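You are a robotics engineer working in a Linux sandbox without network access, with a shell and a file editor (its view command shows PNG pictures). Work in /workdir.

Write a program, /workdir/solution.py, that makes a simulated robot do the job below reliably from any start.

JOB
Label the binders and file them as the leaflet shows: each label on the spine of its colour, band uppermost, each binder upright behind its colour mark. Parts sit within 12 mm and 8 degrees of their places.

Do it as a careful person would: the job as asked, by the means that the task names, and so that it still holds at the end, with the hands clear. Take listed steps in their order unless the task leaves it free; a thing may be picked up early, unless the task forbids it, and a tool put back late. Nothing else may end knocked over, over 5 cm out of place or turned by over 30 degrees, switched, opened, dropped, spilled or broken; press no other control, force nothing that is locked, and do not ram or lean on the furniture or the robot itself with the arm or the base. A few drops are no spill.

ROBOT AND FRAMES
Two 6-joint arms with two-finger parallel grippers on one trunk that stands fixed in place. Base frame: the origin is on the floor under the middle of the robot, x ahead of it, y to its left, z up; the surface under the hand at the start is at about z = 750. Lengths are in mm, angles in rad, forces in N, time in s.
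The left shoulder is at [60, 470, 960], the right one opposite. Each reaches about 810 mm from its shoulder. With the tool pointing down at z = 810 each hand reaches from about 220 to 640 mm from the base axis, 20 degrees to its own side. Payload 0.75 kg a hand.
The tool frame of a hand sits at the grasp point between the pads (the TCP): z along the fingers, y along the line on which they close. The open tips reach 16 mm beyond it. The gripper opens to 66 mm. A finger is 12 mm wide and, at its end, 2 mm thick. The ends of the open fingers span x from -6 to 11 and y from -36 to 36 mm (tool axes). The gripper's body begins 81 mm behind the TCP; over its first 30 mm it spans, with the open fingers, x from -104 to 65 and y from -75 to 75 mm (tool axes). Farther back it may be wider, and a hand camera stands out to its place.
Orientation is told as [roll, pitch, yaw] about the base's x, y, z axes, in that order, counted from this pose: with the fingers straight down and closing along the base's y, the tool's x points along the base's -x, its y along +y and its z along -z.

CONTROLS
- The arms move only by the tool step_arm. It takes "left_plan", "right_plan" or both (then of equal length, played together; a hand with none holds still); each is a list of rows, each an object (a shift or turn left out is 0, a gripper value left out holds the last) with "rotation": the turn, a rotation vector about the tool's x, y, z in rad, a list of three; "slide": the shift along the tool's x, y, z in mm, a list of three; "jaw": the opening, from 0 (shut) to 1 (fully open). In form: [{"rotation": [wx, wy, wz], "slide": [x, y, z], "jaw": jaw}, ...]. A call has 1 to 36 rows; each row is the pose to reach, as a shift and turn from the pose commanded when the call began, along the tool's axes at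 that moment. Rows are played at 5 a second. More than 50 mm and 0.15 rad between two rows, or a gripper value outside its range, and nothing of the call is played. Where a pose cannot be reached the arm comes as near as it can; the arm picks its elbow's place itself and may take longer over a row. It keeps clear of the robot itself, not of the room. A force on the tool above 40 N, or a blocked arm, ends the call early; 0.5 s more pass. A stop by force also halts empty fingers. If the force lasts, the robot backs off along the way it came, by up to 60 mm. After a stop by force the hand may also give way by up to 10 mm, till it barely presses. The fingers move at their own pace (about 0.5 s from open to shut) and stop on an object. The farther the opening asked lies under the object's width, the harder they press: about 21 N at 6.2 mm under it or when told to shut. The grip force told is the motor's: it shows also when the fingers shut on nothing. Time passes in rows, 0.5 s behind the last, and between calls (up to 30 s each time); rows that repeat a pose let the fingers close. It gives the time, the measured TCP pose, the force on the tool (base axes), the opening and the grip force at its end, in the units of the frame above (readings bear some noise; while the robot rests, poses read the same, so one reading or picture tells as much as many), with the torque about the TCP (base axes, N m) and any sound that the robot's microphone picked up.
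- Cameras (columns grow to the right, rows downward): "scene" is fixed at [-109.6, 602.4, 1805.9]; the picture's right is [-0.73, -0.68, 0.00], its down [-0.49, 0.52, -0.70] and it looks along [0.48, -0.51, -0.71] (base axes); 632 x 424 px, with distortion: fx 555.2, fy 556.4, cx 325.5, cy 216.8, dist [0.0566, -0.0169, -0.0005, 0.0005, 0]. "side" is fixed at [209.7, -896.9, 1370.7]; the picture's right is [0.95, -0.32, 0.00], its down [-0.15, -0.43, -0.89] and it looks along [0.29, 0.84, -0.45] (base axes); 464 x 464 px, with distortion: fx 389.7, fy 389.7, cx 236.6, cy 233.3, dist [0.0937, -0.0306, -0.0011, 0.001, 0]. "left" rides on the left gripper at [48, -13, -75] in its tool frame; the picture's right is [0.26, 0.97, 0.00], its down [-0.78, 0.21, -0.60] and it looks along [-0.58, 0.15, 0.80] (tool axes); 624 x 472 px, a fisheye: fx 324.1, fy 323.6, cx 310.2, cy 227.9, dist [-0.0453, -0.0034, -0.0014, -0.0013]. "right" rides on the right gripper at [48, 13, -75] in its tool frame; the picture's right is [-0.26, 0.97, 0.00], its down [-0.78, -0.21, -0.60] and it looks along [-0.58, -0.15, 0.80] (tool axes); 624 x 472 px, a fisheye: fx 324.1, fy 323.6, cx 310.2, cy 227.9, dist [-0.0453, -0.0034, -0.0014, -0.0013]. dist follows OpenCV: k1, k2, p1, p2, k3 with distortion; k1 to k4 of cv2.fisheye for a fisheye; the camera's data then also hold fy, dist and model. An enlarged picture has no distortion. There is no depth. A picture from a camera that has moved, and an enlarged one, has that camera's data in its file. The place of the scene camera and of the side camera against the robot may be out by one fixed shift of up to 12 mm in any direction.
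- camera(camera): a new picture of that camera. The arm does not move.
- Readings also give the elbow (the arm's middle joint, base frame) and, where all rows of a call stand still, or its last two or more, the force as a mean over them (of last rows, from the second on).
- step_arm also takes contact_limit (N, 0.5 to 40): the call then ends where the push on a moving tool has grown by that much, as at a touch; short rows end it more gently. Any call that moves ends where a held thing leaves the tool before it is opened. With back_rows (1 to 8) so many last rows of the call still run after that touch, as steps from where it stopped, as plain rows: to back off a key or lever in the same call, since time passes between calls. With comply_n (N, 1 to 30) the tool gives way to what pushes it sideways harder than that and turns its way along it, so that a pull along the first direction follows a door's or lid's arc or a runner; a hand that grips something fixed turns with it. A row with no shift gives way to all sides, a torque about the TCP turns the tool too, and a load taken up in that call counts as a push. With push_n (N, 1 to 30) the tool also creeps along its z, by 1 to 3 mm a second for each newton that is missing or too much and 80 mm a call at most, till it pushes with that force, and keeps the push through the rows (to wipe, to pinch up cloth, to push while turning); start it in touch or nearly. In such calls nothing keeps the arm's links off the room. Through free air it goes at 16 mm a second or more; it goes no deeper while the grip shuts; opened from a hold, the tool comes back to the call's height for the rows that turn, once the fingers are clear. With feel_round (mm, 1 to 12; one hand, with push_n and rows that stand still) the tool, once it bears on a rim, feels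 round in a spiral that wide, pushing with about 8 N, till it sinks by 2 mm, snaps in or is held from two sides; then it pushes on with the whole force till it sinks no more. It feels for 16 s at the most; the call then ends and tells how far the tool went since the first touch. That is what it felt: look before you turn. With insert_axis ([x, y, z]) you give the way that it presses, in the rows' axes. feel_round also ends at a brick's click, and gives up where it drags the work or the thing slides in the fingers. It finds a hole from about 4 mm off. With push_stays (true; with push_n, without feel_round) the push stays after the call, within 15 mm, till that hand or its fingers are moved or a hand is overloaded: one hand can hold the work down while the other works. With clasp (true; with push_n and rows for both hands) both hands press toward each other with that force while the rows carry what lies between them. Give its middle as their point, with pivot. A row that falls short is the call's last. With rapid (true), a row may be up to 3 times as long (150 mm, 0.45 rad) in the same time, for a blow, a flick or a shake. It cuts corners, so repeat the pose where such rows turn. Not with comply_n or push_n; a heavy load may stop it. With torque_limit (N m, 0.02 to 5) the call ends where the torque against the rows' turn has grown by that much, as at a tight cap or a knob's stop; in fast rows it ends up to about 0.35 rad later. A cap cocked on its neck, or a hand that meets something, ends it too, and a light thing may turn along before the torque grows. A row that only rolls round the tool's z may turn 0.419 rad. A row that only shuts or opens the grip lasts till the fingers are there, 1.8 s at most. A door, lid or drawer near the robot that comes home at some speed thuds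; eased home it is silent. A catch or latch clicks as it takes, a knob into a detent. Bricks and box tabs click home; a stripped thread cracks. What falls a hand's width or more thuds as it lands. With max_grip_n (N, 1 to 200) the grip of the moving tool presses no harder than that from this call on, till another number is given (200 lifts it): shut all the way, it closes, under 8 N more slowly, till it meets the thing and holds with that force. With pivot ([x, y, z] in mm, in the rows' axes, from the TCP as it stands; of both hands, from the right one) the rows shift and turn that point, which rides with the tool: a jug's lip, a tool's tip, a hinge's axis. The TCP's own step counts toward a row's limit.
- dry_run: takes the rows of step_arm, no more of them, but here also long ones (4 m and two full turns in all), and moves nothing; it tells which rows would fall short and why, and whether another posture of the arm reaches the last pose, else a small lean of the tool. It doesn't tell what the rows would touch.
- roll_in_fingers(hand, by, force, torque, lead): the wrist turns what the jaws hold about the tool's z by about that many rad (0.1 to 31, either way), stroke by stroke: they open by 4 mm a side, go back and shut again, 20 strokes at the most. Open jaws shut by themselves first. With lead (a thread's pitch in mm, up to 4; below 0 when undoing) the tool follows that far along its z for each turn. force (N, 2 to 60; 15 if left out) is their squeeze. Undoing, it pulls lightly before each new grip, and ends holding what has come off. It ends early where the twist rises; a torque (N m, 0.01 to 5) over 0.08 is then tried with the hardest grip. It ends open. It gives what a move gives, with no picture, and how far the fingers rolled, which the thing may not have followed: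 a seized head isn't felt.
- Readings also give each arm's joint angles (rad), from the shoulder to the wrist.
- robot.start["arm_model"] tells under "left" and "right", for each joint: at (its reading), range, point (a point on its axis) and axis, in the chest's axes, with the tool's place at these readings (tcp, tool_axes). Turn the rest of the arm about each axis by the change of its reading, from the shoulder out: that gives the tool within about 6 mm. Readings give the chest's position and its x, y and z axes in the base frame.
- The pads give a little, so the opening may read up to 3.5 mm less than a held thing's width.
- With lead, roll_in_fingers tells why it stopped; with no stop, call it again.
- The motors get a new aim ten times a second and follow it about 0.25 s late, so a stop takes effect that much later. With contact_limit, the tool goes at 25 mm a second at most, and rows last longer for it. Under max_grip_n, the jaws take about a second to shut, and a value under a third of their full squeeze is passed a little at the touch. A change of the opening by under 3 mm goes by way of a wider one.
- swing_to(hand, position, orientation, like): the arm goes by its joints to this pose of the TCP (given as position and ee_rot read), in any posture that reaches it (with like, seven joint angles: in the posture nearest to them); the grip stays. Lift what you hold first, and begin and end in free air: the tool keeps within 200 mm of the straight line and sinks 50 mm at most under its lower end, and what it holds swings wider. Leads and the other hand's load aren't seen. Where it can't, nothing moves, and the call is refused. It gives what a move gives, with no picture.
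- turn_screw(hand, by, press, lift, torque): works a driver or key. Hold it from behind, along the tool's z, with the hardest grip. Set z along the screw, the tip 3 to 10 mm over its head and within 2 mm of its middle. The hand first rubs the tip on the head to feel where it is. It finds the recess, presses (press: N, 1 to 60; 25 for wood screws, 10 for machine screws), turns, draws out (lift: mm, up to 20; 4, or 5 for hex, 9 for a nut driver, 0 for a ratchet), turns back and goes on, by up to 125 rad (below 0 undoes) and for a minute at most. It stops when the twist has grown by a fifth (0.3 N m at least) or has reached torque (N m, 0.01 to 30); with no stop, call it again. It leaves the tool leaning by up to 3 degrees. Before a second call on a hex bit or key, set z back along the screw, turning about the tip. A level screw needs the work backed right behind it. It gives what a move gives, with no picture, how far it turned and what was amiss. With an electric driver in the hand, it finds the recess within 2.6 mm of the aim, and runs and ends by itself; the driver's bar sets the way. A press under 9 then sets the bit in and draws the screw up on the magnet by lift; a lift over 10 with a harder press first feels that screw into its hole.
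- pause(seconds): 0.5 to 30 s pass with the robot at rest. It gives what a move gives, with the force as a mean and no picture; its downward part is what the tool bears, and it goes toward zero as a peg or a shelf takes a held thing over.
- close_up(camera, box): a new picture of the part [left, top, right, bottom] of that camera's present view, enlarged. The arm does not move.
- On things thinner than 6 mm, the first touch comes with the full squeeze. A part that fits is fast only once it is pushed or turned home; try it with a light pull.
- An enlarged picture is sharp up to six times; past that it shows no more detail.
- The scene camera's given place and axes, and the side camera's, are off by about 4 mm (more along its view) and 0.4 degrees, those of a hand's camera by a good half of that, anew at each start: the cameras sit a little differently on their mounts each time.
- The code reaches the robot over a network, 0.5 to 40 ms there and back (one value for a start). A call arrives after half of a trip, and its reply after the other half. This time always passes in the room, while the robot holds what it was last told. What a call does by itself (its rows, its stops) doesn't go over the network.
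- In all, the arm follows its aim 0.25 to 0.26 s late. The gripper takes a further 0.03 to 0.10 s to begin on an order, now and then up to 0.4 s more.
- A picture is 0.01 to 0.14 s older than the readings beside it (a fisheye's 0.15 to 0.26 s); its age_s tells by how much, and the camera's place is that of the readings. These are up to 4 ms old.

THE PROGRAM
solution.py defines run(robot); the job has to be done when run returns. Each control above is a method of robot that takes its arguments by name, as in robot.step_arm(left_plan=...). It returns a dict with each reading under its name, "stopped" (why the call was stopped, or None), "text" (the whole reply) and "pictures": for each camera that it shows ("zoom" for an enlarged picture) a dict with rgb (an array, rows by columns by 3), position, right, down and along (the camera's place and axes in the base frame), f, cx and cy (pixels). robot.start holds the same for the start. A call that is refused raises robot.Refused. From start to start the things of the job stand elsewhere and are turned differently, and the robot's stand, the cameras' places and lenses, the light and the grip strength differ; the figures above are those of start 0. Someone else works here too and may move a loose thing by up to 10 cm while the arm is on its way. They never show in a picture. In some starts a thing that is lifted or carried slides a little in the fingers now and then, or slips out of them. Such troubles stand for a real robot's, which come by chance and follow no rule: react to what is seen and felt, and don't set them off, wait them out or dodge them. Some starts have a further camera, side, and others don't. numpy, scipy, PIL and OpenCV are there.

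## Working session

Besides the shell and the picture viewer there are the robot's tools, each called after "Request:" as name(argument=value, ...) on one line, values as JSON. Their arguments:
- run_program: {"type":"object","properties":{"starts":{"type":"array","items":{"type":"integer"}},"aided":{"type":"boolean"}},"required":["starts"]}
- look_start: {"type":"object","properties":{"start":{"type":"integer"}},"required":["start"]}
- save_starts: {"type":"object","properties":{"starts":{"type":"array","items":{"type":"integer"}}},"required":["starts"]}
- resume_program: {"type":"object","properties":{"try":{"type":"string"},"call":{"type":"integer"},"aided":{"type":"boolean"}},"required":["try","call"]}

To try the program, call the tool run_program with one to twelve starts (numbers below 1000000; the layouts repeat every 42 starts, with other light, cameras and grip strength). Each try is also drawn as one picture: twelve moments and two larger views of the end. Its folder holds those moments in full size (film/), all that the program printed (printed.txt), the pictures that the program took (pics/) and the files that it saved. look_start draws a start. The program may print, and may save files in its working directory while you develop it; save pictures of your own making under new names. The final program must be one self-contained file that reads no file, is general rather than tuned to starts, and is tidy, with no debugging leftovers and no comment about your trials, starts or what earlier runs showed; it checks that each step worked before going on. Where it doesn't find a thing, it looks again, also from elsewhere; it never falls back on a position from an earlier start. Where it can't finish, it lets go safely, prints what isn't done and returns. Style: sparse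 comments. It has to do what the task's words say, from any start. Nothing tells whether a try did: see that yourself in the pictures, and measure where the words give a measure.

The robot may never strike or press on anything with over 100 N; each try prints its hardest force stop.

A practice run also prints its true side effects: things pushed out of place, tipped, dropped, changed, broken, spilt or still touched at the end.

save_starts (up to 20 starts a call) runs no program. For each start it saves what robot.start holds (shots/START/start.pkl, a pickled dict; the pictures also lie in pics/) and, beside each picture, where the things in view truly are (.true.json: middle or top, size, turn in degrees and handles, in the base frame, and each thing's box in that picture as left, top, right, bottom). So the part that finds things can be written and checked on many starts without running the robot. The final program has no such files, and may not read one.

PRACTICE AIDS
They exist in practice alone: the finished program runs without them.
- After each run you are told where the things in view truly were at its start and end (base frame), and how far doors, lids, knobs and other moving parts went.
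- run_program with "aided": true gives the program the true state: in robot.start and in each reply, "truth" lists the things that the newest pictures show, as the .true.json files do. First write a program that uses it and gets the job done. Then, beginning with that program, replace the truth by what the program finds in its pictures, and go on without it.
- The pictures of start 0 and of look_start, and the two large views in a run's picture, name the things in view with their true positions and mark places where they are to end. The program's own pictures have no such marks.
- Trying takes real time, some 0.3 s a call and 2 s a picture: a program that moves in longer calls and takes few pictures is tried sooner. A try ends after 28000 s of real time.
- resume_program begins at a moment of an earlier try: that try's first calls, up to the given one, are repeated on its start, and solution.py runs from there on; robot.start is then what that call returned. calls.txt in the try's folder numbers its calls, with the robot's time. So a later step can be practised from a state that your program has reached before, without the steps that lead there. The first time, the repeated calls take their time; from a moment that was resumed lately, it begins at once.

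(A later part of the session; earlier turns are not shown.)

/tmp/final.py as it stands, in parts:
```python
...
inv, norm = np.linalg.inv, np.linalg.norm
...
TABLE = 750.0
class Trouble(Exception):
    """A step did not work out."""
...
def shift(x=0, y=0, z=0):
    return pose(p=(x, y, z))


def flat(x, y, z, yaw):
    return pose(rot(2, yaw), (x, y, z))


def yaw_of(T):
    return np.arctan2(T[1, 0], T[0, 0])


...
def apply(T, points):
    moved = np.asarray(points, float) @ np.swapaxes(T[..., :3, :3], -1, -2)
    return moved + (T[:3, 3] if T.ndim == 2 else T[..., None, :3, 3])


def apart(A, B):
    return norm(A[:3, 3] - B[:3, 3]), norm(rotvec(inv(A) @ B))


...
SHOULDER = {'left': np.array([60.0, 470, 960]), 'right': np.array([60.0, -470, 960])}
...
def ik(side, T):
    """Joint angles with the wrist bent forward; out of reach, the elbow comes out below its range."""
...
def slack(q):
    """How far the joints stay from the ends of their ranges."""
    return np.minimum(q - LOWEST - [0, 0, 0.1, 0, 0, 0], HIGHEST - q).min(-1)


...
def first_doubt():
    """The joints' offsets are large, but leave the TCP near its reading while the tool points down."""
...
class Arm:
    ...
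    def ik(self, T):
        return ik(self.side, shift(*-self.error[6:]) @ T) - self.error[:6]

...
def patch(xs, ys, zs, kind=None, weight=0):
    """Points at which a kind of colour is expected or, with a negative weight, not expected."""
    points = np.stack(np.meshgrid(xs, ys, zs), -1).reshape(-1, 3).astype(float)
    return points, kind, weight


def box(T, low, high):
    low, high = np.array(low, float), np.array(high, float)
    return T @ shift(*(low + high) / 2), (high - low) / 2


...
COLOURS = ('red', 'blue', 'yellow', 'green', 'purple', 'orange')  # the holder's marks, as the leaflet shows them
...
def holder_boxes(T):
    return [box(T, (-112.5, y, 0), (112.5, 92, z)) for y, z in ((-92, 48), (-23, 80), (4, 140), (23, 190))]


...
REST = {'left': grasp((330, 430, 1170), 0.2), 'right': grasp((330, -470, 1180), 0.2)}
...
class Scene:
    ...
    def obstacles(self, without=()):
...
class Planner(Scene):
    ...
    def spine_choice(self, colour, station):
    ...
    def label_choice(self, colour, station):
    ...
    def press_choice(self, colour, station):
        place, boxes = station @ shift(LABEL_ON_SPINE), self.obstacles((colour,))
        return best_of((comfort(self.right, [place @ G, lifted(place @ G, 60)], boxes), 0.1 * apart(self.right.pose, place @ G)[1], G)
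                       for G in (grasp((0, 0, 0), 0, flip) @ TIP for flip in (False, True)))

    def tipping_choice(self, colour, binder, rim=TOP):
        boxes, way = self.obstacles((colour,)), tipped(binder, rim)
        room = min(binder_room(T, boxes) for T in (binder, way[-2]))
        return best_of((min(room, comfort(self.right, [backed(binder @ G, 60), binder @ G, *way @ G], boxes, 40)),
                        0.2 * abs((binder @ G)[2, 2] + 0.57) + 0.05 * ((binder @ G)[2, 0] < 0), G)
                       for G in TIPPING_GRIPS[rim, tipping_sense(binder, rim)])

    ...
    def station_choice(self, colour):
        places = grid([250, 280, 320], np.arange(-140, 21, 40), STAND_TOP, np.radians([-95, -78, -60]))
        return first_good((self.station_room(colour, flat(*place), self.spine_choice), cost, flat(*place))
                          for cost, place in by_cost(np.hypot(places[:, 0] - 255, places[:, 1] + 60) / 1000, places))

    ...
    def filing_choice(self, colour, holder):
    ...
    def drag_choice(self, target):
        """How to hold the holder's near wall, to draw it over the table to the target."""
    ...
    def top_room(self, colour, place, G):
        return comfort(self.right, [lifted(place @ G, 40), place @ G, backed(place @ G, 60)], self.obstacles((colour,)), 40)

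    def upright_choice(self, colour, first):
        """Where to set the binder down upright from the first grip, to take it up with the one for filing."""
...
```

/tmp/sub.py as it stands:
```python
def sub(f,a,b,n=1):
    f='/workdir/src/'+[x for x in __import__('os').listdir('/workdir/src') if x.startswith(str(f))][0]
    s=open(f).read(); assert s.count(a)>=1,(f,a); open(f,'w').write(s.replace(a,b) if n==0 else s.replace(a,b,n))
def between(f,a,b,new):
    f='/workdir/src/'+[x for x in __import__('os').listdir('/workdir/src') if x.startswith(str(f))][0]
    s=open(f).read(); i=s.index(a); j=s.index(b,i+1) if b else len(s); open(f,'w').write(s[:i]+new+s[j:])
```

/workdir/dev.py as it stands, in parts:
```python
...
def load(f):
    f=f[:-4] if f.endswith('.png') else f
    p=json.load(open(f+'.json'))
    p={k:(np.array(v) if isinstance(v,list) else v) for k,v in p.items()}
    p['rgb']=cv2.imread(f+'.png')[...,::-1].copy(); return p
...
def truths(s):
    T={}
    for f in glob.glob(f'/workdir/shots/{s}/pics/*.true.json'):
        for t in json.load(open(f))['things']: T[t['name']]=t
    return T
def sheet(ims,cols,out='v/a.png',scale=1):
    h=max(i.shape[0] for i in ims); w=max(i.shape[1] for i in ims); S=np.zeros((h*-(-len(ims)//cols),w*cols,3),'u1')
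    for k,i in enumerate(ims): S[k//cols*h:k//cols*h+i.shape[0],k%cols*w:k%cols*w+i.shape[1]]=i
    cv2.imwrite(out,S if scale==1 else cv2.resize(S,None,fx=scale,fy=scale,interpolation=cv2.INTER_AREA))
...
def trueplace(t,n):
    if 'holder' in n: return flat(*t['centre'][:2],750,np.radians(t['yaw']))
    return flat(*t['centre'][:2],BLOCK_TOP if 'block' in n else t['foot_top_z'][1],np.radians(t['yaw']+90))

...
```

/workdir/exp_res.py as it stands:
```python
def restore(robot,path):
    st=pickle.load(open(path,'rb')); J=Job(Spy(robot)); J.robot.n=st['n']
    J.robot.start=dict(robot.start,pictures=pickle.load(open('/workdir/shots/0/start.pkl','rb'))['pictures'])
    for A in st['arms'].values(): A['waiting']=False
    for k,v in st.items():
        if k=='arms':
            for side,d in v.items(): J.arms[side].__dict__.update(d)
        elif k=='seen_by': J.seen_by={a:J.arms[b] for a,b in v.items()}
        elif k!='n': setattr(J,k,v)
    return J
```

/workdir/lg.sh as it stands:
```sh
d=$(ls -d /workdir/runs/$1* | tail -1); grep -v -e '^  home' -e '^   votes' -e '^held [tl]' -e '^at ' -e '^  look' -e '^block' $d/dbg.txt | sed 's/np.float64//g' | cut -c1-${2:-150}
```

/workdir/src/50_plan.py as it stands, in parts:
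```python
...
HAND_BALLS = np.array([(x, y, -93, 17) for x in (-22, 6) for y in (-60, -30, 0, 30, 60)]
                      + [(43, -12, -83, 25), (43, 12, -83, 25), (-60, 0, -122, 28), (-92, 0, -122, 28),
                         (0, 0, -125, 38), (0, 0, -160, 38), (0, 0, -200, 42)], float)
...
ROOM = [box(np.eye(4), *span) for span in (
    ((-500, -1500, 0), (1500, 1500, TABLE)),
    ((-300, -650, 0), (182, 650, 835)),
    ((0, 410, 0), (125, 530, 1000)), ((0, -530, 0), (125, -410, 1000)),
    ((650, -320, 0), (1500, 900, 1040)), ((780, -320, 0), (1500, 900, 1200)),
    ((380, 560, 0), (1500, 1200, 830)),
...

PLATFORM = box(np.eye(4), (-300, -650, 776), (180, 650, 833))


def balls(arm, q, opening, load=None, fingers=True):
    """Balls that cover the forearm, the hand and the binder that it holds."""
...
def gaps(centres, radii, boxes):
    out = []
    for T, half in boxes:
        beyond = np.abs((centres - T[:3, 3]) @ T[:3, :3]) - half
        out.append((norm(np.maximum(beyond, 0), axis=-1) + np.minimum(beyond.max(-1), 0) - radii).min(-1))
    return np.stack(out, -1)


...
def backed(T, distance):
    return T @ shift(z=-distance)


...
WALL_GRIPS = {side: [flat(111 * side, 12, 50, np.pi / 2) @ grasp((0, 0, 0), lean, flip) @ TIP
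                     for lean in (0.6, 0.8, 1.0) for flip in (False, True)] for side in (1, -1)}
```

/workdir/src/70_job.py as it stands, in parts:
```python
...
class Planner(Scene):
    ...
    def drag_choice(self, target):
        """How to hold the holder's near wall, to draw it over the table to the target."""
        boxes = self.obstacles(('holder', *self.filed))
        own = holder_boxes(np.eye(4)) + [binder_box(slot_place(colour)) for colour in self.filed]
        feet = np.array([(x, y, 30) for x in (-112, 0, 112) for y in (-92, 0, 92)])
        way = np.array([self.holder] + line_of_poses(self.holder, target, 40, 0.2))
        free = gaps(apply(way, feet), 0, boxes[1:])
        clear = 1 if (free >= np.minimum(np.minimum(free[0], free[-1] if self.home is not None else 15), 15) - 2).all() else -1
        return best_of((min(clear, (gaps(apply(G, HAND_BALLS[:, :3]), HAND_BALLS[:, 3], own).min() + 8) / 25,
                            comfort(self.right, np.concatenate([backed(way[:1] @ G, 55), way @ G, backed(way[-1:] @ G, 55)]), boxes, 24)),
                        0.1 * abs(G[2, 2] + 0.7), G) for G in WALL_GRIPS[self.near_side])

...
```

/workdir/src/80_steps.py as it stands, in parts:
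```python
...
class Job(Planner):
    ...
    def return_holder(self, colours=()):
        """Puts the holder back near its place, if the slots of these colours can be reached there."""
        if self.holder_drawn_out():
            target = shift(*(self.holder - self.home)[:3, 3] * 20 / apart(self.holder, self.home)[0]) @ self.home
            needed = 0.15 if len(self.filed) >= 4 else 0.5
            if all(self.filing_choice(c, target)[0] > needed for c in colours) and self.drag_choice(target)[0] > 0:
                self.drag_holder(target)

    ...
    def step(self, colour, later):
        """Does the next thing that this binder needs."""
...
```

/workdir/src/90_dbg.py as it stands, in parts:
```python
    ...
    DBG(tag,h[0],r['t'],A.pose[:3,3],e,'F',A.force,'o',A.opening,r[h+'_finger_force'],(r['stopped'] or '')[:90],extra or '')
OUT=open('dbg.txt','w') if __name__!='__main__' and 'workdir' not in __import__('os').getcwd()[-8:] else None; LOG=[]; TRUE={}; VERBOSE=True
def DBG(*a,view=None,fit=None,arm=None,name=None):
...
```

```bash
cd /workdir; bash lg.sh 054_start54 170 | head -60; echo ......; bash lg.sh 054_start51 190 | grep -n -A3 -e '^drag' -e '!!!' | head -70
```

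```text
mount left [ 1.7  1.9 -3.1] 0.63 
mount right [ 2.1  0.7 -3.6] 0.86 
error right [ 31.3  -1.2  -1.5 -73.3  -4.   63.4  -0.2   0.5  -0.4] 15.588060645082953 
holder 21 346 346 0.9 0 | err [-1.3 -0.1] 0.9 #21
holder 9 328 328 0.83 0 | err [-31.2 -19.7] 0.9 #21
holder 4 226 226 0.84 1 | err [0.7 0.6] 0.8 #24
holder 10 248 248 0.82 1 | err [0.3 4.6] 1.1 #24
holder 21 240 240 0.82 1 | err [2.4 1.4] 0.9 #24
holder 9 176 176 0.73 1 | err [-29.1 -19.3] 0.8 #24
error left [ -9.9  -2.1   3.3  25.3 -18.5  13.1  -0.5   0.2  -0.3] 13.051983537281043 
binder red 21 145 0.77 29 73 0 | err [4.8 2.7] -0.7 #34
binder blue 21 80 0.62 32 31 0 | err [5.7 2.5] -0.2 #34
binder yellow 21 175 0.93 32 101 0 | err [3.7 2.6] -0.2 #34
binder green 21 100 0.7 31 55 0 | err [4.5 4.2] -0.2 #34
binder purple 21 213 0.94 32 85 0 | err [3.7 3.3] -0.3 #34
binder orange 21 164 0.87 31 91 0 | err [5.3 2.8] -0.4 #34
===== orange 
station 0.6986313752907549 [250. -60.] -95.0 
binder orange 4 85 0.94 0 24 0 | err [3.9 2. ] -0.5 #37
down l 67.6 [250.3 -63.7 914.8] e [ 0.2 -3.8  5. ] 1.0 F [ 1.2 -1.4  8.4] o 21.4 28.9   
binder orange 4 106 0.9 3 24 2 | err [5.4 5.9] -0.9 #54
   true ('orange spine label', [505.0, 7.0, 810.0], -111.0, 0) ('orange binder', [245.0, -67.0, 834.0], 176.0, 90) 
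binder orange 4 42 1.0 0 10 0 | err [5.3 4.3] -0.8 #67
over spine l 92.3 [249.2 -78.5 942.5] e [0.7 0.8 1.9] 0.5 F [-0.3  2.2  1.4] o 17.4 6.9   
binder orange 10 155 0.99 32 48 0 | err [0.5 1.6] 0.6 #78
label orange 56 1.0 [0.7 0.7] 0.9  #78
pressed r 108.5 [ 245.5 -100.5  936.2] e [1.6 1.2 2.9] 1.3 F [ 0.6 -0.9 18.4] o 0.0 21.5   
pressed r 113.2 [246.1 -77.5 935.7] e [1.2 2.2 2.4] 1.1 F [ 0.5 -0.5 18.5] o 0.0 21.4   
pressed r 118.4 [ 245.4 -122.6  935.9] e [2.3 1.  2.6] 1.2 F [ 0.3 -1.3 19.5] o 0.0 21.6   
binder orange 4 155 0.99 32 48 0 | err [0.1 3. ] 0.4 #96
label orange 56 1.0 [0.8 0.8] 0.9  #96
   true ('orange spine label', [243.0, -106.0, 918.0], 176.0, 0) ('orange binder', [245.0, -69.0, 834.0], 176.0, 90) 
stand [ 370. -152.  972.] 140.0 
binder orange 4 85 0.89 0 52 0 | err [-0.2  1.1] 0.5 #99
down r 160.3 [ 410.7 -184.7  961.9] e [1.4 0.3 2.4] 0.6 F [ 0.9 -0.8  4.2] o 21.4 28.9   
upright orange 4 204 0.7 0 [ 370.8 -152. ]  #118
   true ('orange spine label', [434.0, -207.0, 898.0], 50.0, 90) ('orange binder', [370.0, -151.0, 861.0], 50.0, 0) 
filing -1.671887241474151 -60.10018867790191 -60.0 [(-14, 209), (-14, 127), (-14, 52)] 
!!!!! the orange slot is out of reach step>file call 118 
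   at l 98.2 [ 330.7  427.9 1171.4]  F [ 4.8 -0.9  4.2] o 49.6 0.2   
   at r 167.7 [ 392.1 -113.5 1093.1]  F [ -9.4 -10.5  -7.8] o 65.9 0.1   
filing -1.671887241474151 -60.10018867790191 -60.0 [(-14, 209), (-14, 127), (-14, 52)] 
!!!!! the orange slot is out of reach step>file call 118 
   at l 98.2 [ 330.7  427.9 1171.4]  F [ 4.8 -0.9  4.2] o 49.6 0.2   
   at r 167.7 [ 392.1 -113.5 1093.1]  F [ -9.4 -10.5  -7.8] o 65.9 0.1   
filing -1.671887241474151 -60.10018867790191 -60.0 [(-14, 209), (-14, 127), (-14, 52)] 
!!!!! the orange slot is out of reach step>file call 118 
   at l 98.2 [ 330.7  427.9 1171.4]  F [ 4.8 -0.9  4.2] o 49.6 0.2   
   at r 167.7 [ 392.1 -113.5 1093.1]  F [ -9.4 -10.5  -7.8] o 65.9 0.1   
filing -1.671887241474151 -60.10018867790191 -60.0 [(-14, 209), (-14, 127), (-14, 52)] 
!!!!! the orange slot is out of reach step>file call 118 
   at l 98.2 [ 330.7  427.9 1171.4]  F [ 4.8 -0.9  4.2] o 49.6 0.2   
   at r 167.7 [ 392.1 -113.5 1093.1]  F [ -9.4 -10.5  -7.8] o 65.9 0.1   
filing -1.671887241474151 -60.10018867790191 -60.0 [(-14, 209), (-14, 127), (-14, 52)] 
!!!!! the orange slot is out of reach step>file call 118 
   at l 98.2 [ 330.7  427.9 1171.4]  F [ 4.8 -0.9  4.2] o 49.6 0.2   
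   at r 167.7 [ 392.1 -113.5 1093.1]  F [ -9.4 -10.5  -7.8] o 65.9 0.1   
===== purple 
station 0.31795121038523516 [ 250. -100.] -78.0 
binder purple 4 93 0.97 0 26 2 | err [3.6 3.6] -0.2 #122
......
20:drag 0.35883759333233056 [ 541.7 -494.6] [ 407.1 -484.1] -0.0 
21-holder 4 203 203 0.9 2 | err [-0.2 -2.6] 0.0 #39
22-holder 10 204 204 0.91 2 | err [-0.4 -1.3] 0.4 #39
23-holder 21 125 125 0.6 0 | err [8.5 7.2] -3.2 #39
--
25:dragged r 72.0 [ 297.9 -469.5  814.5] e [ 1.  -0.4 -0.2] 0.2 F [ 5.7 -1.3  0.3] o 2.7 31.0   
26-holder 10 420 420 0.77 0 | err [ 1.9 -4.3] -0.3 #51
27-holder 21 423 423 0.77 0 | err [ 1.6 -4.6] -0.4 #51
28-holder 9 288 288 0.56 0 | err [-36.1  -0.9] -0.6 #51
--
87:!!!!! the purple binder slipped out of the fingers step>file>slide>follow>send>heed>check_hold call 263 
88-   at l 273.7 [ 332.6  430.8 1168.1]  F [ 3.8 -1.2  3.5] o 44.1 0.1   
89-   at r 375.1 [ 382.3   -8.8 1000.8]  F [ 0.9  1.2 -4.2] o 0.0 24.2   
90-binder purple 21 16 0.12 7 8 0 | err [29.7 93.4] -43.2 #269
--
182:drag 0.35883759333233056 [ 403.9 -486.6] [ 521.7 -493.5] 1.0 
183-holder 4 79 79 0.78 0 | err [-3.3 -3.1] -0.3 #555
184-holder 10 82 82 0.8 0 | err [-3.7 -0.1] 0.1 #555
185-holder 21 57 70 0.17 0 | err [ 14.2 116.1] -4.2 #555
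--
187:dragged r 756.9 [ 403.4 -473.8  812.8] e [-8.1  4.6 -1.9] 1.8 F [-17.5   2.3   9.8] o 3.0 31.3   
188-holder 10 186 692 0.76 1 | err [ 0.3 -7.9] -0.6 #566
189-holder 21 140 645 0.75 1 | err [-3.  -7.4] -1.1 #566
190-holder 9 140 498 0.66 0 | err [38.7 -8.8] -0.6 #566
--
256:!!!!! something is in the way of the right hand enter>creep call 793 
257-   at l 973.1 [ 331.8  429.1 1170.3]  F [ 4.6 -0.2  3.6] o 49.8 0.0   
258-   at r 1074.9 [ 419.4 -527.7 1177.4]  F [-7.1 -1.6 -8.8] o 21.6 31.5   
259-holder 4 100 442 0.61 0 | err [-0.5 -8. ] -1.0 #796
```

View /workdir/runs/054_start54/film.png

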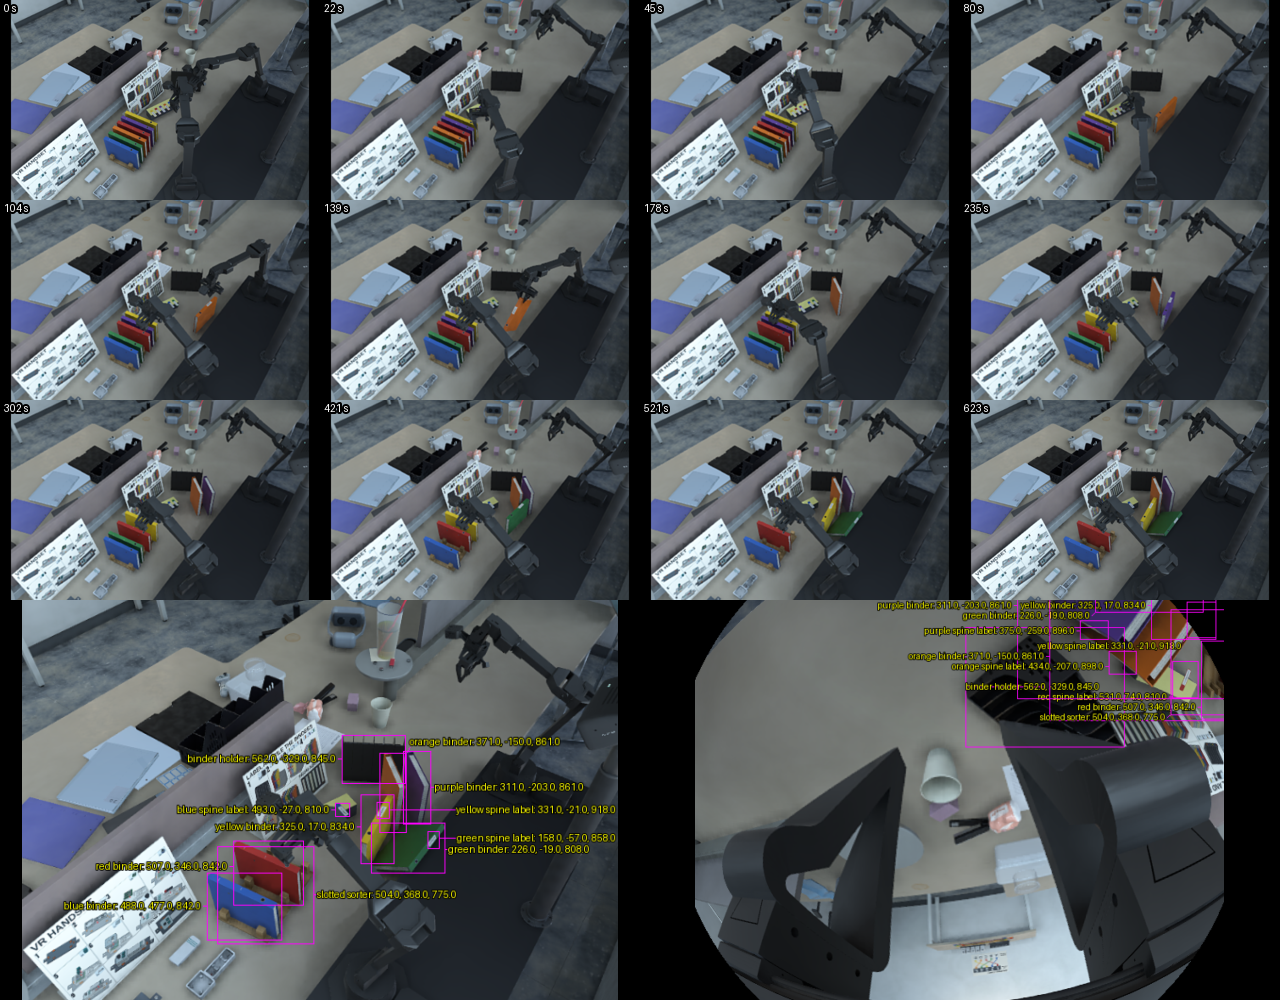

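```bash
cd /workdir && cat t_plan.py | head -40; cat plan_dev.py | head -40; cat > /tmp/p1.py <<'E'
import sys; sys.path.insert(0,'/workdir')
from dev import *
import pickle
exec(open('/workdir/exp_res.py').read())
class R: start=pickle.load(open('/workdir/shots/0/start.pkl','rb')); Refused=Exception
S=restore(R,'/workdir/runs/054_start54/state118.pkl')
del S.binders['orange']
print(S.holder[:2,3],np.degrees(yaw_of(S.holder)),S.near_side,S.right.error)
axis, straight = S.holder[:3, 0] * S.near_side, (SHOULDER['right'] - S.holder[:3, 3]) * (1, 1, 0)
for far in range(30,220,30):
  for way in (axis, axis + straight / norm(straight), straight):
    target = shift(*way * far / norm(way)) @ S.holder
    print(far,target[:2,3],round(S.drag_choice(target)[0],2),[round(S.filing_choice(c,target)[0],2) for c in ('orange','purple','green')])
boxes = S.obstacles(('holder',))
for G in WALL_GRIPS[S.near_side]:
    T=S.holder@G; q=S.right.ik(np.array([backed(T,55),T])); print(q*100,slack(q)*100,gaps(*balls(S.right,q,24),boxes).min(0), gaps(apply(G, HAND_BALLS[:, :3]), HAND_BALLS[:, 3], holder_boxes(np.eye(4))).min())
E
python3 /tmp/p1.py
```

```text
exec(open('/workdir/dev.py').read())
import itertools
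def filing(H,k,others):
    out=[]
    for ei,entry in enumerate(ENTRIES[:3]):
        B=entry_poses(H,k,entry)
        room=gaps(apply(np.array(B[:1]),BINDER_BALLS[:,:3]),BINDER_BALLS[:,3],ROOM).min()
        if room<10: continue
        for along,lean,flip in itertools.product((-45,0,45),np.radians(range(-60,61,15)),(0,1)):
            G=top_grip(along,lean,flip)
            if gaps(apply(G,HAND_BALLS[:,:3])[None],HAND_BALLS[:,3],[binder_box(np.eye(4))]).min()<6: continue
            c=comfort('right',[b@G for b in B],ROOM[:1])
            out.append((round(c,2),ei,along,round(np.degrees(lean)),flip))
    return max(out) if out else (-9,)
for s in range(40):
    T=truths(s); h=T['binder holder']; H=flat(*h['centre'][:2],750,np.radians(h['yaw']))
    d=-np.sign(H[:3,0]@(H[:3,3]-SHOULDER['right']))
    for pull in range(0,200,15):
        r=[filing(H@shift(d*pull),k,[]) for k in (0,5)]
        if min(r)[0]>.25: break
    if pull or min(r)[0]<.6: print(s,int(h['yaw']),'pull',pull,*[tuple(float(x) if i==0 else int(x) for i,x in enumerate(y)) for y in r])
exec(open('/workdir/dev.py').read())
import time
class R: 
    def __init__(s,n): s.start=pickle.load(open(f'/workdir/shots/{n}/start.pkl','rb'))
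def truejob(s):
    T=truths(s); J=Job(R(s)); J.holder=trueplace(T['binder holder'],'holder')
    J.block=trueplace(T['label block'],'block') if 'label block' in T else None
    for c in LEAFLET_MARKS:
        if c+' binder' in T: J.binders[c]=trueplace(T[c+' binder'],'b')
        if c+' spine label' in T and J.block is not None: J.labels[c]=int(round(apply(inv(J.block),T[c+' spine label']['centre'])[1]/36.3+2.5))
    return J
np.set_printoptions(precision=2)
def prep(s,k=0):
    J=truejob(s); J.near_side = 1 if apply(inv(J.holder), SHOULDER['right'])[0] > 0 else -1
    order=sorted(LEAFLET_MARKS, key=lambda c: J.marks[c]*J.near_side); c=order[k]; J.filed=set(order[:k]); J.left.q=J.left.ik(REST['left'])
    f=J.filing_choice(c,J.holder)
    if f[0]<.3: J.holder=J.pull_choice(order[k:k+3])[2]
    st=J.station_choice(c); J.binders[c]=st[2]
    G=J.tipping_choice(c,st[2])[2]; u=J.upright_choice(c,G)
    G2,entry=J.filing_choice(c,J.holder)[2:]; A=J.right; A.load=inv(G2); A.opening=21.4; A.colour=c; J.binders.pop(c); A.q=A.ik(lifted(u[2]@G2,40))
    near=entry_poses(J.holder,J.marks[c],entry)[0]@G2
    v=viewpoint_with_load(A,near,moved(J.holder, holder_edges()[::3]), J.holder_blockers(J.holder),J.obstacles(),[],0)
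    return J,A,near,v,st,G,u

def restore(run,s,n):
    st=pickle.load(open(f'/workdir/runs/{run:03d}_start{s}/state{n}.pkl','rb')); J=Job(R(s%40))
    for k,v in st.items():
        if k=='arms':
            for side,d in v.items(): J.arms[side].__dict__.update(d)
        elif k=='seen_by': J.seen_by={a:J.arms[b] for a,b in v.items()}
        elif k!='n': setattr(J,k,v)
    return J
[ 562.7 -328.4] 32.77301153659172 -1 [ 0.   0.  -0.  -0.1 -0.   0.1 -0.3  0.3 -0.5]
30 [ 537.5 -344.7] -1 [np.float64(-1.13), np.float64(-0.51), 1]
30 [ 535.4 -340.7] -1 [np.float64(-1.15), np.float64(-0.52), np.float64(0.98)]
30 [ 533.9 -336.6] -1 [np.float64(-1.18), np.float64(-0.55), np.float64(0.95)]
60 [ 512.3 -360.9] -1 [np.float64(-0.62), np.float64(0.92), np.float64(0.53)]
60 [ 508.  -353.1] -1 [np.float64(-0.65), np.float64(0.84), np.float64(0.74)]
60 [ 505.  -344.7] -1 [np.float64(-0.71), np.float64(0.7), np.float64(0.71)]
90 [ 487.1 -377.1] -1 [np.float64(0.61), np.float64(0.82), 1.0]
90 [ 480.7 -365.4] -1 [np.float64(0.45), np.float64(0.59), 1.0]
90 [ 476.1 -352.8] -1 [np.float64(-0.02), np.float64(0.77), 1.0]
120 [ 461.8 -393.4] -1 [np.float64(0.75), np.float64(1.0), 1.0]
120 [ 453.3 -377.7] -1 [np.float64(0.97), 1.0, 1.0]
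120 [ 447.2 -360.9] -1 [np.float64(0.68), 1.0, 1.0]
150 [ 436.6 -409.6] -1 [np.float64(0.78), 1.0, 1.0]
150 [ 426. -390.] -1 [1.0, 1.0, 1.0]
150 [ 418.4 -369.1] -1 [1.0, 1.0, 1.0]
180 [ 411.4 -425.9] -1 [1.0, 1.0, 1.0]
180 [ 398.6 -402.4] -1 [1.0, 1.0, 1.0]
180 [ 389.5 -377.2] -1 [1.0, 1.0, 1.0]
210 [ 386.2 -442.1] -1 [1.0, 1.0, 1.0]
210 [ 371.3 -414.7] -1 [1.0, 1.0, 1.0]
210 [ 360.6 -385.3] -1 [1.0, 1.0, 1.0]
[[ -10.2   61.3  146.2   55.2  147.6 -243.7]
 [  -4.9   64.6  158.    58.7  132.1 -246.9]] [60.9 57.6] [ 48.7 244.3 828.3 218.5 112.4 222.9 919.2  65.8 130.1 180.4 586.2 265.5 289.7 676.6 807.4 588.1 764.6 632.1] 0.9709398333082646
[[-11.2  63.1 144.5  54.8 147.9  69.6]
 [ -6.   66.4 156.3  58.3 132.5  66.4]] [59.  55.8] [ 48.4 251.4 853.1 219.9 112.1 221.4 928.   47.7  76.  159.  587.2 270.4 292.9 694.7 825.9 605.9 783.  650.1] -4.887513194754693
[[ -16.7   75.2  132.9   65.8  164.6 -249.2]
 [ -10.6   75.3  147.9   69.3  149.1 -253.4]] [47.  46.8] [ 48.1 252.3 853.5 226.6 112.1 221.3 928.3  46.5  93.7 141.6 587.5 270.2 293.2 695.8 827.  607.  784.1 651.2] 17.29417515647512
[[-17.5  77.2 131.   65.4 164.8  64.4]
 [-11.4  77.3 146.1  68.8 149.4  60.1]] [45.  44.9] [ 47.9 257.9 853.8 228.1 114.1 221.3 928.5  36.5  61.5 136.9 587.8 271.2 293.4 696.1 827.2 607.3 784.4 651.5] 10.764591663526083
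[[ -21.6   90.4  118.5   76.2  181.5 -251.1]
 [ -14.9   87.1  137.3   79.   166.  -256.8]] [31.8 35.1] [ 45.  259.  854.  235.1 114.3 221.2 928.8  31.8  45.2 111.  588.  271.4 293.7 696.3 827.5 607.6 784.6 651.7] -2.9580930361121887
[[-22.1  92.5 116.4  75.8 181.7  62.6]
 [-15.5  89.2 135.4  78.6 166.2  56.8]] [29.6 33. ] [ 15.7 261.4 854.2 236.6 117.3 221.6 929.   26.1  39.  107.6 588.2 271.6 293.8 696.5 827.7 607.7 784.8 651.9] 21.902233139480543
```

```bash
cd /workdir && bash lg.sh 054_start54 150 | grep -v -e '^   at' -e '^filing -' -e 'out of reach' -e '^pressed' -e '^label' | sed -n '34,95p'
```

```text
station 0.31795121038523516 [ 250. -100.] -78.0 
binder purple 4 93 0.97 0 26 2 | err [3.6 3.6] -0.2 #122
down l 199.8 [ 252.2 -100.   924.6] e [ 2.5 -1.6 14.4] 1.6 F [ 2.3 -1.7 17.5] o 21.4 29.0   
binder purple 4 109 0.78 17 30 3 | err [3.4 4.6] -0.1 #138
   true ('purple spine label', [518.0, 41.0, 810.0], -111.0, 0) ('purple binder', [248.0, -105.0, 834.0], -168.0, 90) 
binder purple 4 52 1.0 0 10 0 | err [3.5 3.5] 0.1 #152
binder purple 4 50 1.0 0 10 0 | err [3.5 3.3] 0.1 #155
over spine l 228.2 [ 253.2 -111.6  939.5] e [ 0.5  0.5 -0.2] 0.3 F [-2.7  7.   0.1] o 17.4 6.1   
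binder purple 10 90 0.93 0 29 0 | err [ 1.1 -0.5] 0.9 #166
binder purple 4 59 0.63 0 10 0 | err [ 2.2 -1.3] 0.9 #185
   true ('purple spine label', [256.0, -138.0, 918.0], -167.0, 0) ('purple binder', [248.0, -104.0, 834.0], -168.0, 90) 
stand [ 310. -208.  972.] 140.0 
binder purple 4 84 0.79 0 47 0 | err [ 1.5 -2.1] 1.1 #188
down r 287.4 [ 348.3 -236.1  961.7] e [1.8 2.4 2.1] 1.0 F [ 1.2 -0.9  8.2] o 21.4 29.3   
upright purple 4 202 0.69 1 [ 311.3 -205.6]  #206
   true ('purple spine label', [374.0, -258.0, 896.0], 50.0, 90) ('purple binder', [310.0, -203.0, 861.0], 50.0, 0) 
===== green 
station -0.010172020360132428 [250. -20.] -95.0 
binder green 4 86 0.97 0 26 1 | err [4.1 2.7] -0.2 #210
down l 324.0 [254.1 -27.2 932.4] e [ 4.2 -5.4 22.2] 3.0 F [ 1.7  2.6 35.1] o 21.4 28.6   
binder green 4 78 0.5 2 28 2 | err [2.1 7.3] 0.6 #226
   true ('green spine label', [480.0, -60.0, 810.0], -111.0, 0) ('green binder', [249.0, -29.0, 834.0], 175.0, 90) 
station -0.331728999416006 [280. -20.] -95.0 
fell short l 330.2 [259.6 -17.1 936. ] e [ -2.7   4.6 -19.7] 2.7 F [-4.7  8.9 -1.3] o 36.3 0.2   
binder green 4 101 0.98 0 27 1 | err [3.6 6. ] -0.1 #231
down l 342.4 [279.3 -22.  913.3] e [-0.7 -1.2  0. ] 0.3 F [-1.5 -0.2  2.6] o 21.4 29.0   
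binder green 4 119 0.99 0 55 0 | err [2.9 6.6] -0.0 #246
   true ('green spine label', [480.0, -60.0, 810.0], -111.0, 0) ('green binder', [277.0, -27.0, 834.0], 175.0, 90) 
binder green 10 41 1.0 0 10 0 | err [ 2.1 -2.6] 0.4 #261
binder green 4 40 1.0 0 10 0 | err [ 2.1 -2.4] 0.4 #264
over spine r 374.2 [278.  -49.3 941.3] e [0.2 1.3 0.5] 0.3 F [1.  1.1 2.8] o 17.6 6.9   
binder green 4 152 0.96 32 49 0 | err [ 2.4 -1.6] 0.4 #272
binder green 4 154 0.98 32 48 0 | err [ 3.4 -0.7] 0.1 #291
   true ('green spine label', [273.0, -65.0, 918.0], 175.0, 0) ('green binder', [276.0, -27.0, 834.0], 175.0, 90) 
stand [ 260. -320.  972.] -60.0 
!!!!! the right arm was stopped step>stand_upright>carry>grip_binder>home_in>go>follow>send call 292 
stand [ 260. -320.  972.] -60.0 
!!!!! the right arm was stopped step>stand_upright>carry>grip_binder>home_in>go>follow>send call 293 
stand [ 260. -320.  972.] -60.0 
!!!!! the right arm was stopped step>stand_upright>carry>grip_binder>home_in>go>follow>send call 294 
stand [ 260. -320.  972.] -60.0 
!!!!! the right arm was stopped step>stand_upright>carry>grip_binder>home_in>go>follow>send call 295 
stand [ 260. -320.  972.] -60.0 
!!!!! the right arm was stopped step>stand_upright>carry>grip_binder>home_in>go>follow>send call 296 
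===== yellow 
station -0.14141627947483557 [320.  20.] -78.0 
binder yellow 4 95 0.96 0 25 1 | err [3.2 2.9] -0.1 #300
down l 438.3 [320.6  21.7 912.8] e [ 1.  -0.2  1.7] 0.5 F [ 2.3 -1.2  8.3] o 21.4 28.6  ['stops so far: 5, the hardest at 42 N'] 
binder yellow 4 111 0.85 12 42 0 | err [2.4 4.7] -1.0 #315
   true ('yellow spine label', [544.0, 108.0, 810.0], -111.0, 0) ('yellow binder', [319.0, 16.0, 834.0], -167.0, 90) 
binder yellow 4 39 1.0 0 10 0 | err [2.5 3.6] 0.1 #329
over spine l 463.8 [324.7   0.5 940.9] e [-0.5 -0.4  0.1] 0.2 F [-5.9  7.8 -2.3] o 17.6 6.5  ['stops so far: 5, the hardest at 42 N'] 
binder yellow 10 98 1.0 0 36 0 | err [ 2.8 -1.5] 0.4 #340
binder yellow 4 93 0.99 0 36 0 | err [ 2.4 -1.7] 0.3 #362
   true ('yellow spine label', [328.0, -21.0, 918.0], -168.0, 0) ('yellow binder', [320.0, 16.0, 834.0], -168.0, 90) 
stand [ 310. -320.  972.] 140.0 
!!!!! the right arm was stopped step>stand_upright>carry>grip_binder>home_in>go>follow>send call 363 
stand [ 310. -320.  972.] 140.0 
!!!!! the right arm was stopped step>stand_upright>carry>grip_binder>home_in>go>follow>send call 364 
stand [ 310. -320.  972.] 140.0 
!!!!! the right arm was stopped step>stand_upright>carry>grip_binder>home_in>go>follow>send call 365 
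stand [ 310. -320.  972.] 140.0 
```

```bash
cd /workdir && d=runs/054_start54; grep -n -A2 '!!!!! the right arm' $d/dbg.txt | grep 'at r' | cut -c1-230 | sed -n '1,3p;6,7p;11,12p'; grep -n -B4 -A1 -e '^down l 199' -e '^down l 324' $d/dbg.txt | cut -c1-200; sed -n '290,294p' $d/calls.txt; ls $d/film
```

```text
161-   at r 409.4 [ 295.  -153.7  989.4]  F [-0.4 -0.8 -0.5] o 39.9 0.0 stopped in row 13 (right hand): the force on the tool passed its limit at 41 N (the readin ['stops so far: 1, the hardest at 41 N'] 
165-   at r 411.1 [ 296.5 -152.6  989.3]  F [-0.3 -0.5 -0.1] o 39.9 0.0 stopped in row 2 (right hand): the force on the tool passed its limit at 40 N (the reading ['stops so far: 2, the hardest at 41 N'] 
169-   at r 412.7 [ 297.8 -151.9  989. ]  F [ 0.   0.  -0.1] o 39.9 0.3 stopped in row 2 (right hand): the force on the tool passed its limit at 40 N (the reading ['stops so far: 3, the hardest at 41 N'] 
204-   at r 506.0 [ 383.6 -118.8  985.6]  F [-2.4 -1.1  0.8] o 39.9 0.0 stopped in row 35 (right hand): the force on the tool passed its limit at 45 N (the readin ['stops so far: 6, the hardest at 45 N'] 
208-   at r 508.4 [ 384.1 -120.5  985.5]  F [-1.6 -0.3  1.7] o 39.9 0.0 stopped in row 6 (right hand): the force on the tool passed its limit at 46 N (the reading ['stops so far: 7, the hardest at 46 N'] 
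327-   at r 560.7 [ 295.7 -157.2  989.3]  F [-1.  -0.3  0.2] o 39.9 0.0 stopped in row 16 (right hand): the force on the tool passed its limit at 42 N (the readin ['stops so far: 11, the hardest at 49 N'] 
331-   at r 562.3 [ 299.6 -154.6  988.4]  F [-1.  -0.6  0. ] o 39.9 0.0 stopped in row 2 (right hand): the force on the tool passed its limit at 40 N (the reading ['stops so far: 12, the hardest at 49 N'] 
72-station 0.31795121038523516 [ 250. -100.] -78.0 
73-binder purple 4 93 0.97 0 26 2 | err [3.6 3.6] -0.2 #122
74-  home 4.4 0.8 
75-at binder l 183.9 [516.2 305.  919.1] e [-0.4 -0.5  0.4] 0.2 F [ 0.6 -0.6  2.9] o 36.3 0.1   
76:down l 199.8 [ 252.2 -100.   924.6] e [ 2.5 -1.6 14.4] 1.6 F [ 2.3 -1.7 17.5] o 21.4 29.0   
77-binder purple 4 109 0.78 17 30 3 | err [3.4 4.6] -0.1 #138
--
125-station -0.010172020360132428 [250. -20.] -95.0 
126-binder green 4 86 0.97 0 26 1 | err [4.1 2.7] -0.2 #210
127-  home 3.1 0.3 
128-at binder l 309.2 [500.7 436.  918.2] e [ 2.6  0.4 -0.5] 0.2 F [ 0.7 -0.5  2.1] o 35.7 0.0   
129:down l 324.0 [254.1 -27.2 932.4] e [ 4.2 -5.4 22.2] 3.0 F [ 1.7  2.6 35.1] o 21.4 28.6   
130-binder green 4 78 0.5 2 28 2 | err [2.1 7.3] 0.6 #226
290 405.3 s pause
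291 405.3 s camera
292 409.4 s step_arm
293 411.1 s step_arm
294 412.7 s step_arm
00_0s.png
01_22s.png
02_45s.png
03_80s.png
04_104s.png
05_139s.png
06_178s.png
07_235s.png
08_302s.png
09_421s.png
10_521s.png
11_623s.png
```

```bash
cd /workdir && python3 - <<'E'
from dev import *
d='runs/054_start54/film/'
ims=[cv2.imread(d+f) for f in ('06_178s.png','07_235s.png','08_302s.png','09_421s.png')]
print(ims[0].shape)
h,w=ims[0].shape[:2]
sheet([cv2.resize(i[int(h*.05):int(h*.9),int(w*.3):int(w*.95)],None,fx=1.5,fy=1.5,interpolation=cv2.INTER_CUBIC) for i in ims],2)
E
grep -n 'stopped in row' runs/054_start54/printed.txt | head -3
```

```text
(400, 640, 3)
```

View /workdir/v/a.png

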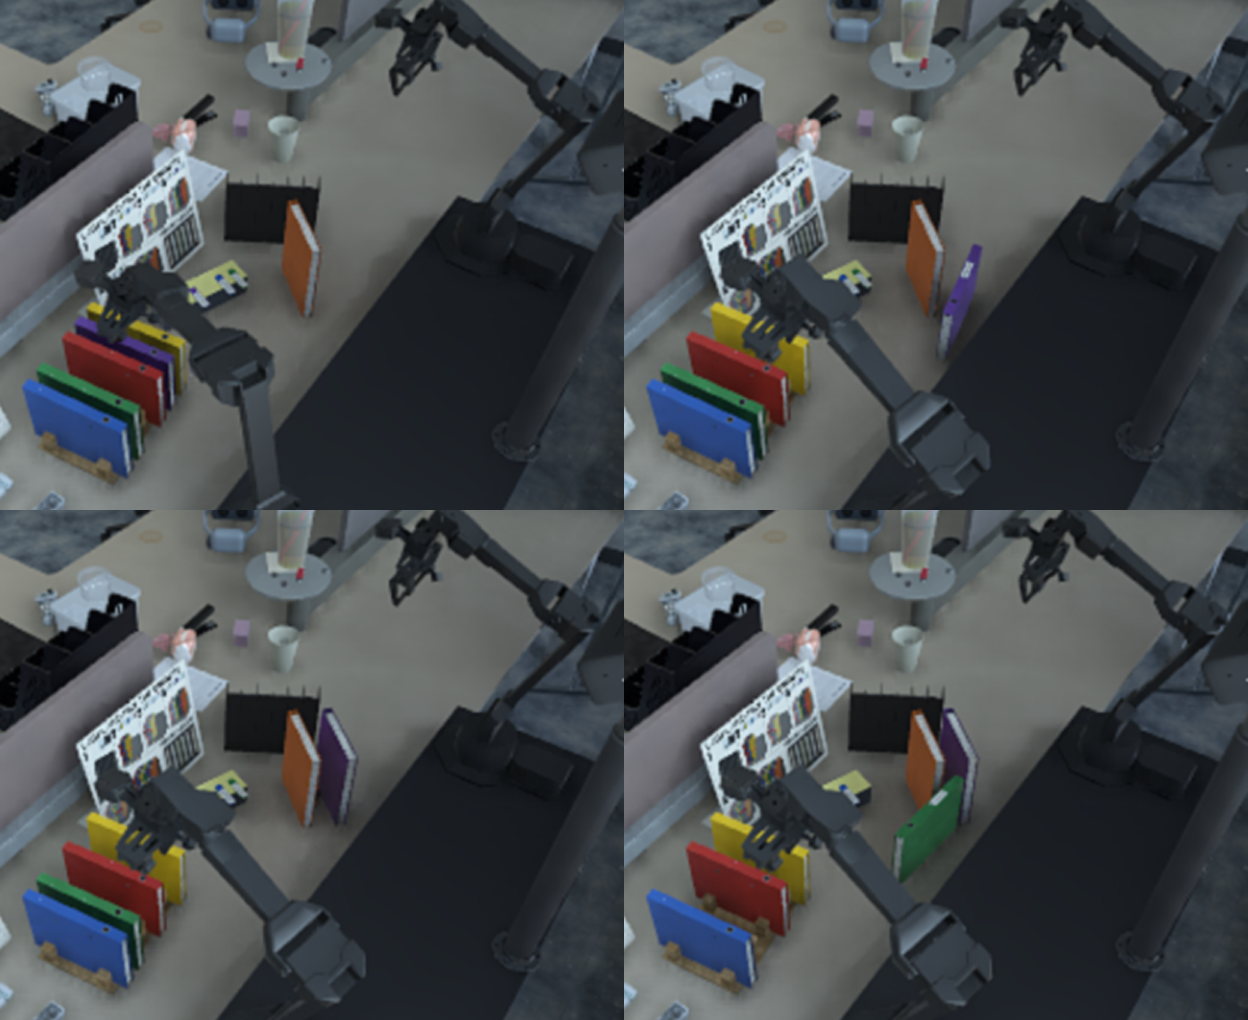

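```bash
cd /workdir && cat > /tmp/e5.py <<'E'
exec(open('/tmp/sub.py').read())
sub(50,"""
PLATFORM = box(np.eye(4), (-300, -650, 776), (180, 650, 833))
""","""PLATFORM = box(np.eye(4), (-300, -650, 776), (180, 650, 833))
DESK_ENDS = [ROOM[1], box(np.eye(4), (640, -1500, 0), (1500, 1500, 1500)), box(np.eye(4), (0, -1500, 0), (1500, -640, 1500))]
""")
sub(70,"free = gaps(apply(way, feet), 0, boxes[1:])","free = gaps(apply(way, feet), 0, DESK_ENDS + boxes[len(ROOM):])")
E
python3 /tmp/e5.py; cat > sim_plan.py <<'E'
import sys; sys.path.insert(0,'/workdir')
from dev import *
import time
class R:
    Refused=Exception
    def __init__(s,n): s.start=pickle.load(open(f'/workdir/shots/{n}/start.pkl','rb'))
START=R(0)
def DBG(*a,**k): pass
import dev; dev.DBG=DBG; dev.tell=DBG
class Sim(Job):
    def note(s,k,v): s.rooms[k]=min(s.rooms.get(k,9),v)
    def noisy(s,T,far=4,turn=.02): return shift(*s.rng.normal(size=2)*far)@T@flat(0,0,0,s.rng.normal()*turn)
    def drag_holder(s,target):
        r=s.drag_choice(target)[0]; s.note('drag',r); assert r>0
        s.log.append(f'd{apart(s.holder,target)[0]:.0f}@{len(s.filed)}'); s.holder=s.noisy(target)
    def bring(s,c):
        r,_,st=s.station_choice(c); s.note('station',r); s.note('spine',s.spine_choice(c,st)[0]); s.binders[c]=s.noisy(st,3,.01)
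        s.n+=1
        if s.n>12: raise Trouble('loop')
    def take_label(s,c):
        s.note('label',s.label_choice(c,s.binders[c])[0]); del s.labels[c]; s.laid[c]=np.eye(4)
    def press_label(s,c): s.note('press',s.press_choice(c,s.binders[c])[0]); s.stuck.add(c)
    def stand_upright(s,c):
        r,_,G=s.tipping_choice(c,s.binders[c]); s.note('tip',r); r,_,T=s.upright_choice(c,G); s.note('up',r); s.binders[c]=T
    def restand(s,c): raise Trouble('restand')
    def file(s,c):
        r,_,G,e=s.filing_choice(c,s.holder); s.note('file',r)
        if r<=0: raise Trouble('reach '+c)
        s.note('top',s.top_room(c,s.binders[c],G)); s.filed.add(c); del s.binders[c]; s.holder=s.noisy(s.holder,1.5,.005)
def make(n,seed,moved=None):
    T=truths(n); J=Sim(START); J.rng=rng=np.random.default_rng(seed*100+n); J.rooms={}; J.log=[]; J.n=0
    J.holder=J.noisy(trueplace(T['binder holder'],'holder')); J.block=trueplace(T['label block'],'block')
    for k,c in enumerate(COLOURS):
        J.binders[c]=trueplace(T[c+' binder'],'b'); J.labels[c]=int(round(apply(inv(J.block),T[c+' spine label']['centre'])[1]/36.3+2.5))
    J.block=J.noisy(J.block); P=np.array(list(J.binders.values())); J.sorter=flat(*P[:,:2,3].mean(0),TABLE,yaw_of(P[0]))
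    for A in J.arms.values():
        A.error=rng.multivariate_normal(np.zeros(15),first_doubt())[:9]; A.q=A.ik(REST[A.side])
    if moved:
        for _ in range(200):
            a=rng.uniform(0,6.3); new=shift(*rng.uniform(50,100)*np.array([np.cos(a),np.sin(a)]))@getattr(J,moved)@flat(0,0,0,rng.uniform(-.3,.3))
            w,h=(112,92) if moved=='holder' else (33,115); pts=patch(np.linspace(-w,w,5),np.linspace(-h,h,5),0)[0]
            def room(T): 
                p=apply(T,pts); p[:,2]=780; return gaps(p,0,DESK_ENDS+J.obstacles((moved,))[len(ROOM):])
            if (room(new)>=np.minimum(room(getattr(J,moved)),5)).all(): J.log.append(f'{(new-getattr(J,moved))[:2,3].round()}'); setattr(J,moved,new); break
    J.near_side=1 if apply(inv(J.holder),SHOULDER['right'])[0]>0 else -1
    return J
def go(J):
    order=COLOURS[::J.near_side]; first=J.holder
    try:
        for c in order:
            while c not in J.filed: J.step(c,[o for o in order if o!=c and o not in J.filed])
        J.return_holder(); end=f'{apart(J.holder,first)[0]:.0f}'+'!!'*(apart(J.holder,first)[0]>40)
    except Exception as e: end='FAIL '+repr(e)
    return ' '.join([end,*J.log,*[f'{k}={v:.2f}' for k,v in J.rooms.items() if v<0.2]])
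if __name__=='__main__':
    moved=sys.argv[2] if len(sys.argv)>2 and sys.argv[2]!='-' else None
    for n in (map(int,sys.argv[3:]) if len(sys.argv)>3 else range(40)):
        t=time.time()
        try: J=make(n,int(sys.argv[1]),moved)
        except KeyError as e: print(n,'no truth',e); continue
        print(n,go(J),flush=True)
E
export OMP_NUM_THREADS=1 OPENBLAS_NUM_THREADS=1; time python3 sim_plan.py 0 - 12 2 28
```

```text
12 FAIL TypeError("can't multiply sequence by non-int of type 'numpy.bool'") d105@0 d84@2
2 FAIL TypeError("can't multiply sequence by non-int of type 'numpy.bool'") d150@0 d135@3 d30@3 d26@3 d90@3 d97@4
28 FAIL TypeError("can't multiply sequence by non-int of type 'numpy.bool'")
real	0m11.020s
user	0m10.910s
sys	0m0.080s
```

```bash
cd /workdir && sed -i "s/'!!'\*(apart(J.holder,first)\[0\]>40)/'!!'*int(apart(J.holder,first)[0]>40)/" sim_plan.py; export OMP_NUM_THREADS=1 OPENBLAS_NUM_THREADS=1; (python3 sim_plan.py 0 > /tmp/s0.txt &  python3 sim_plan.py 1 > /tmp/s1.txt; wait); paste -d'|' /tmp/s0.txt /tmp/s1.txt
```

```text
0 29 d60@0 d41@1|0 20 d60@0 d44@1
1 23 d90@0 d73@2|1 12 d90@0 d65@2
2 26 d150@0 d135@3 d30@3 d26@3 d90@3 d97@4|2 22 d150@0 d133@4
3 27 d45@0 d37@1|3 21 d45@0 d26@1
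4 17 d105@0 d80@2|4 8 d90@0 d69@2
5 9|5 3
6 9|6 5
7 7|7 5
8 no truth 'label block'|8 no truth 'label block'
9 17 d60@0 d40@1|9 19 d45@0 d26@1
10 4 station=-0.01 label=-0.23|10 6 station=-0.01 label=-0.06
11 2|11 2
12 19 d105@0 d84@2|12 18 d105@0 d85@2
13 4|13 5
14 1|14 5
15 23 d90@0 d63@2|15 27 d90@0 d72@2
16 6|16 4
17 7|17 2
18 23 d75@0 d60@2|18 22 d75@0 d58@2
19 27 d30@0 d15@0|19 39 d30@0
20 6|20 6
21 17 d75@0 d54@2|21 23 d60@0 d46@1
22 3|22 1
23 7|23 1 station=-0.17 label=-0.22
24 4|24 5
25 no truth 'label block'|25 no truth 'label block'
26 12 d75@0 d47@2|26 16 d90@0 d68@2
27 3|27 4
28 4|28 12
29 4|29 2
30 6|30 3
31 no truth 'label block'|31 no truth 'label block'
32 22 d135@0 d124@4|32 26 d135@0 d112@3
33 3|33 10
34 9|34 7
35 2|35 3
36 27 d120@0 d104@2|36 26 d120@0 d92@3
37 2|37 5
38 1|38 5 station=0.12 label=0.03
39 2|39 2
```

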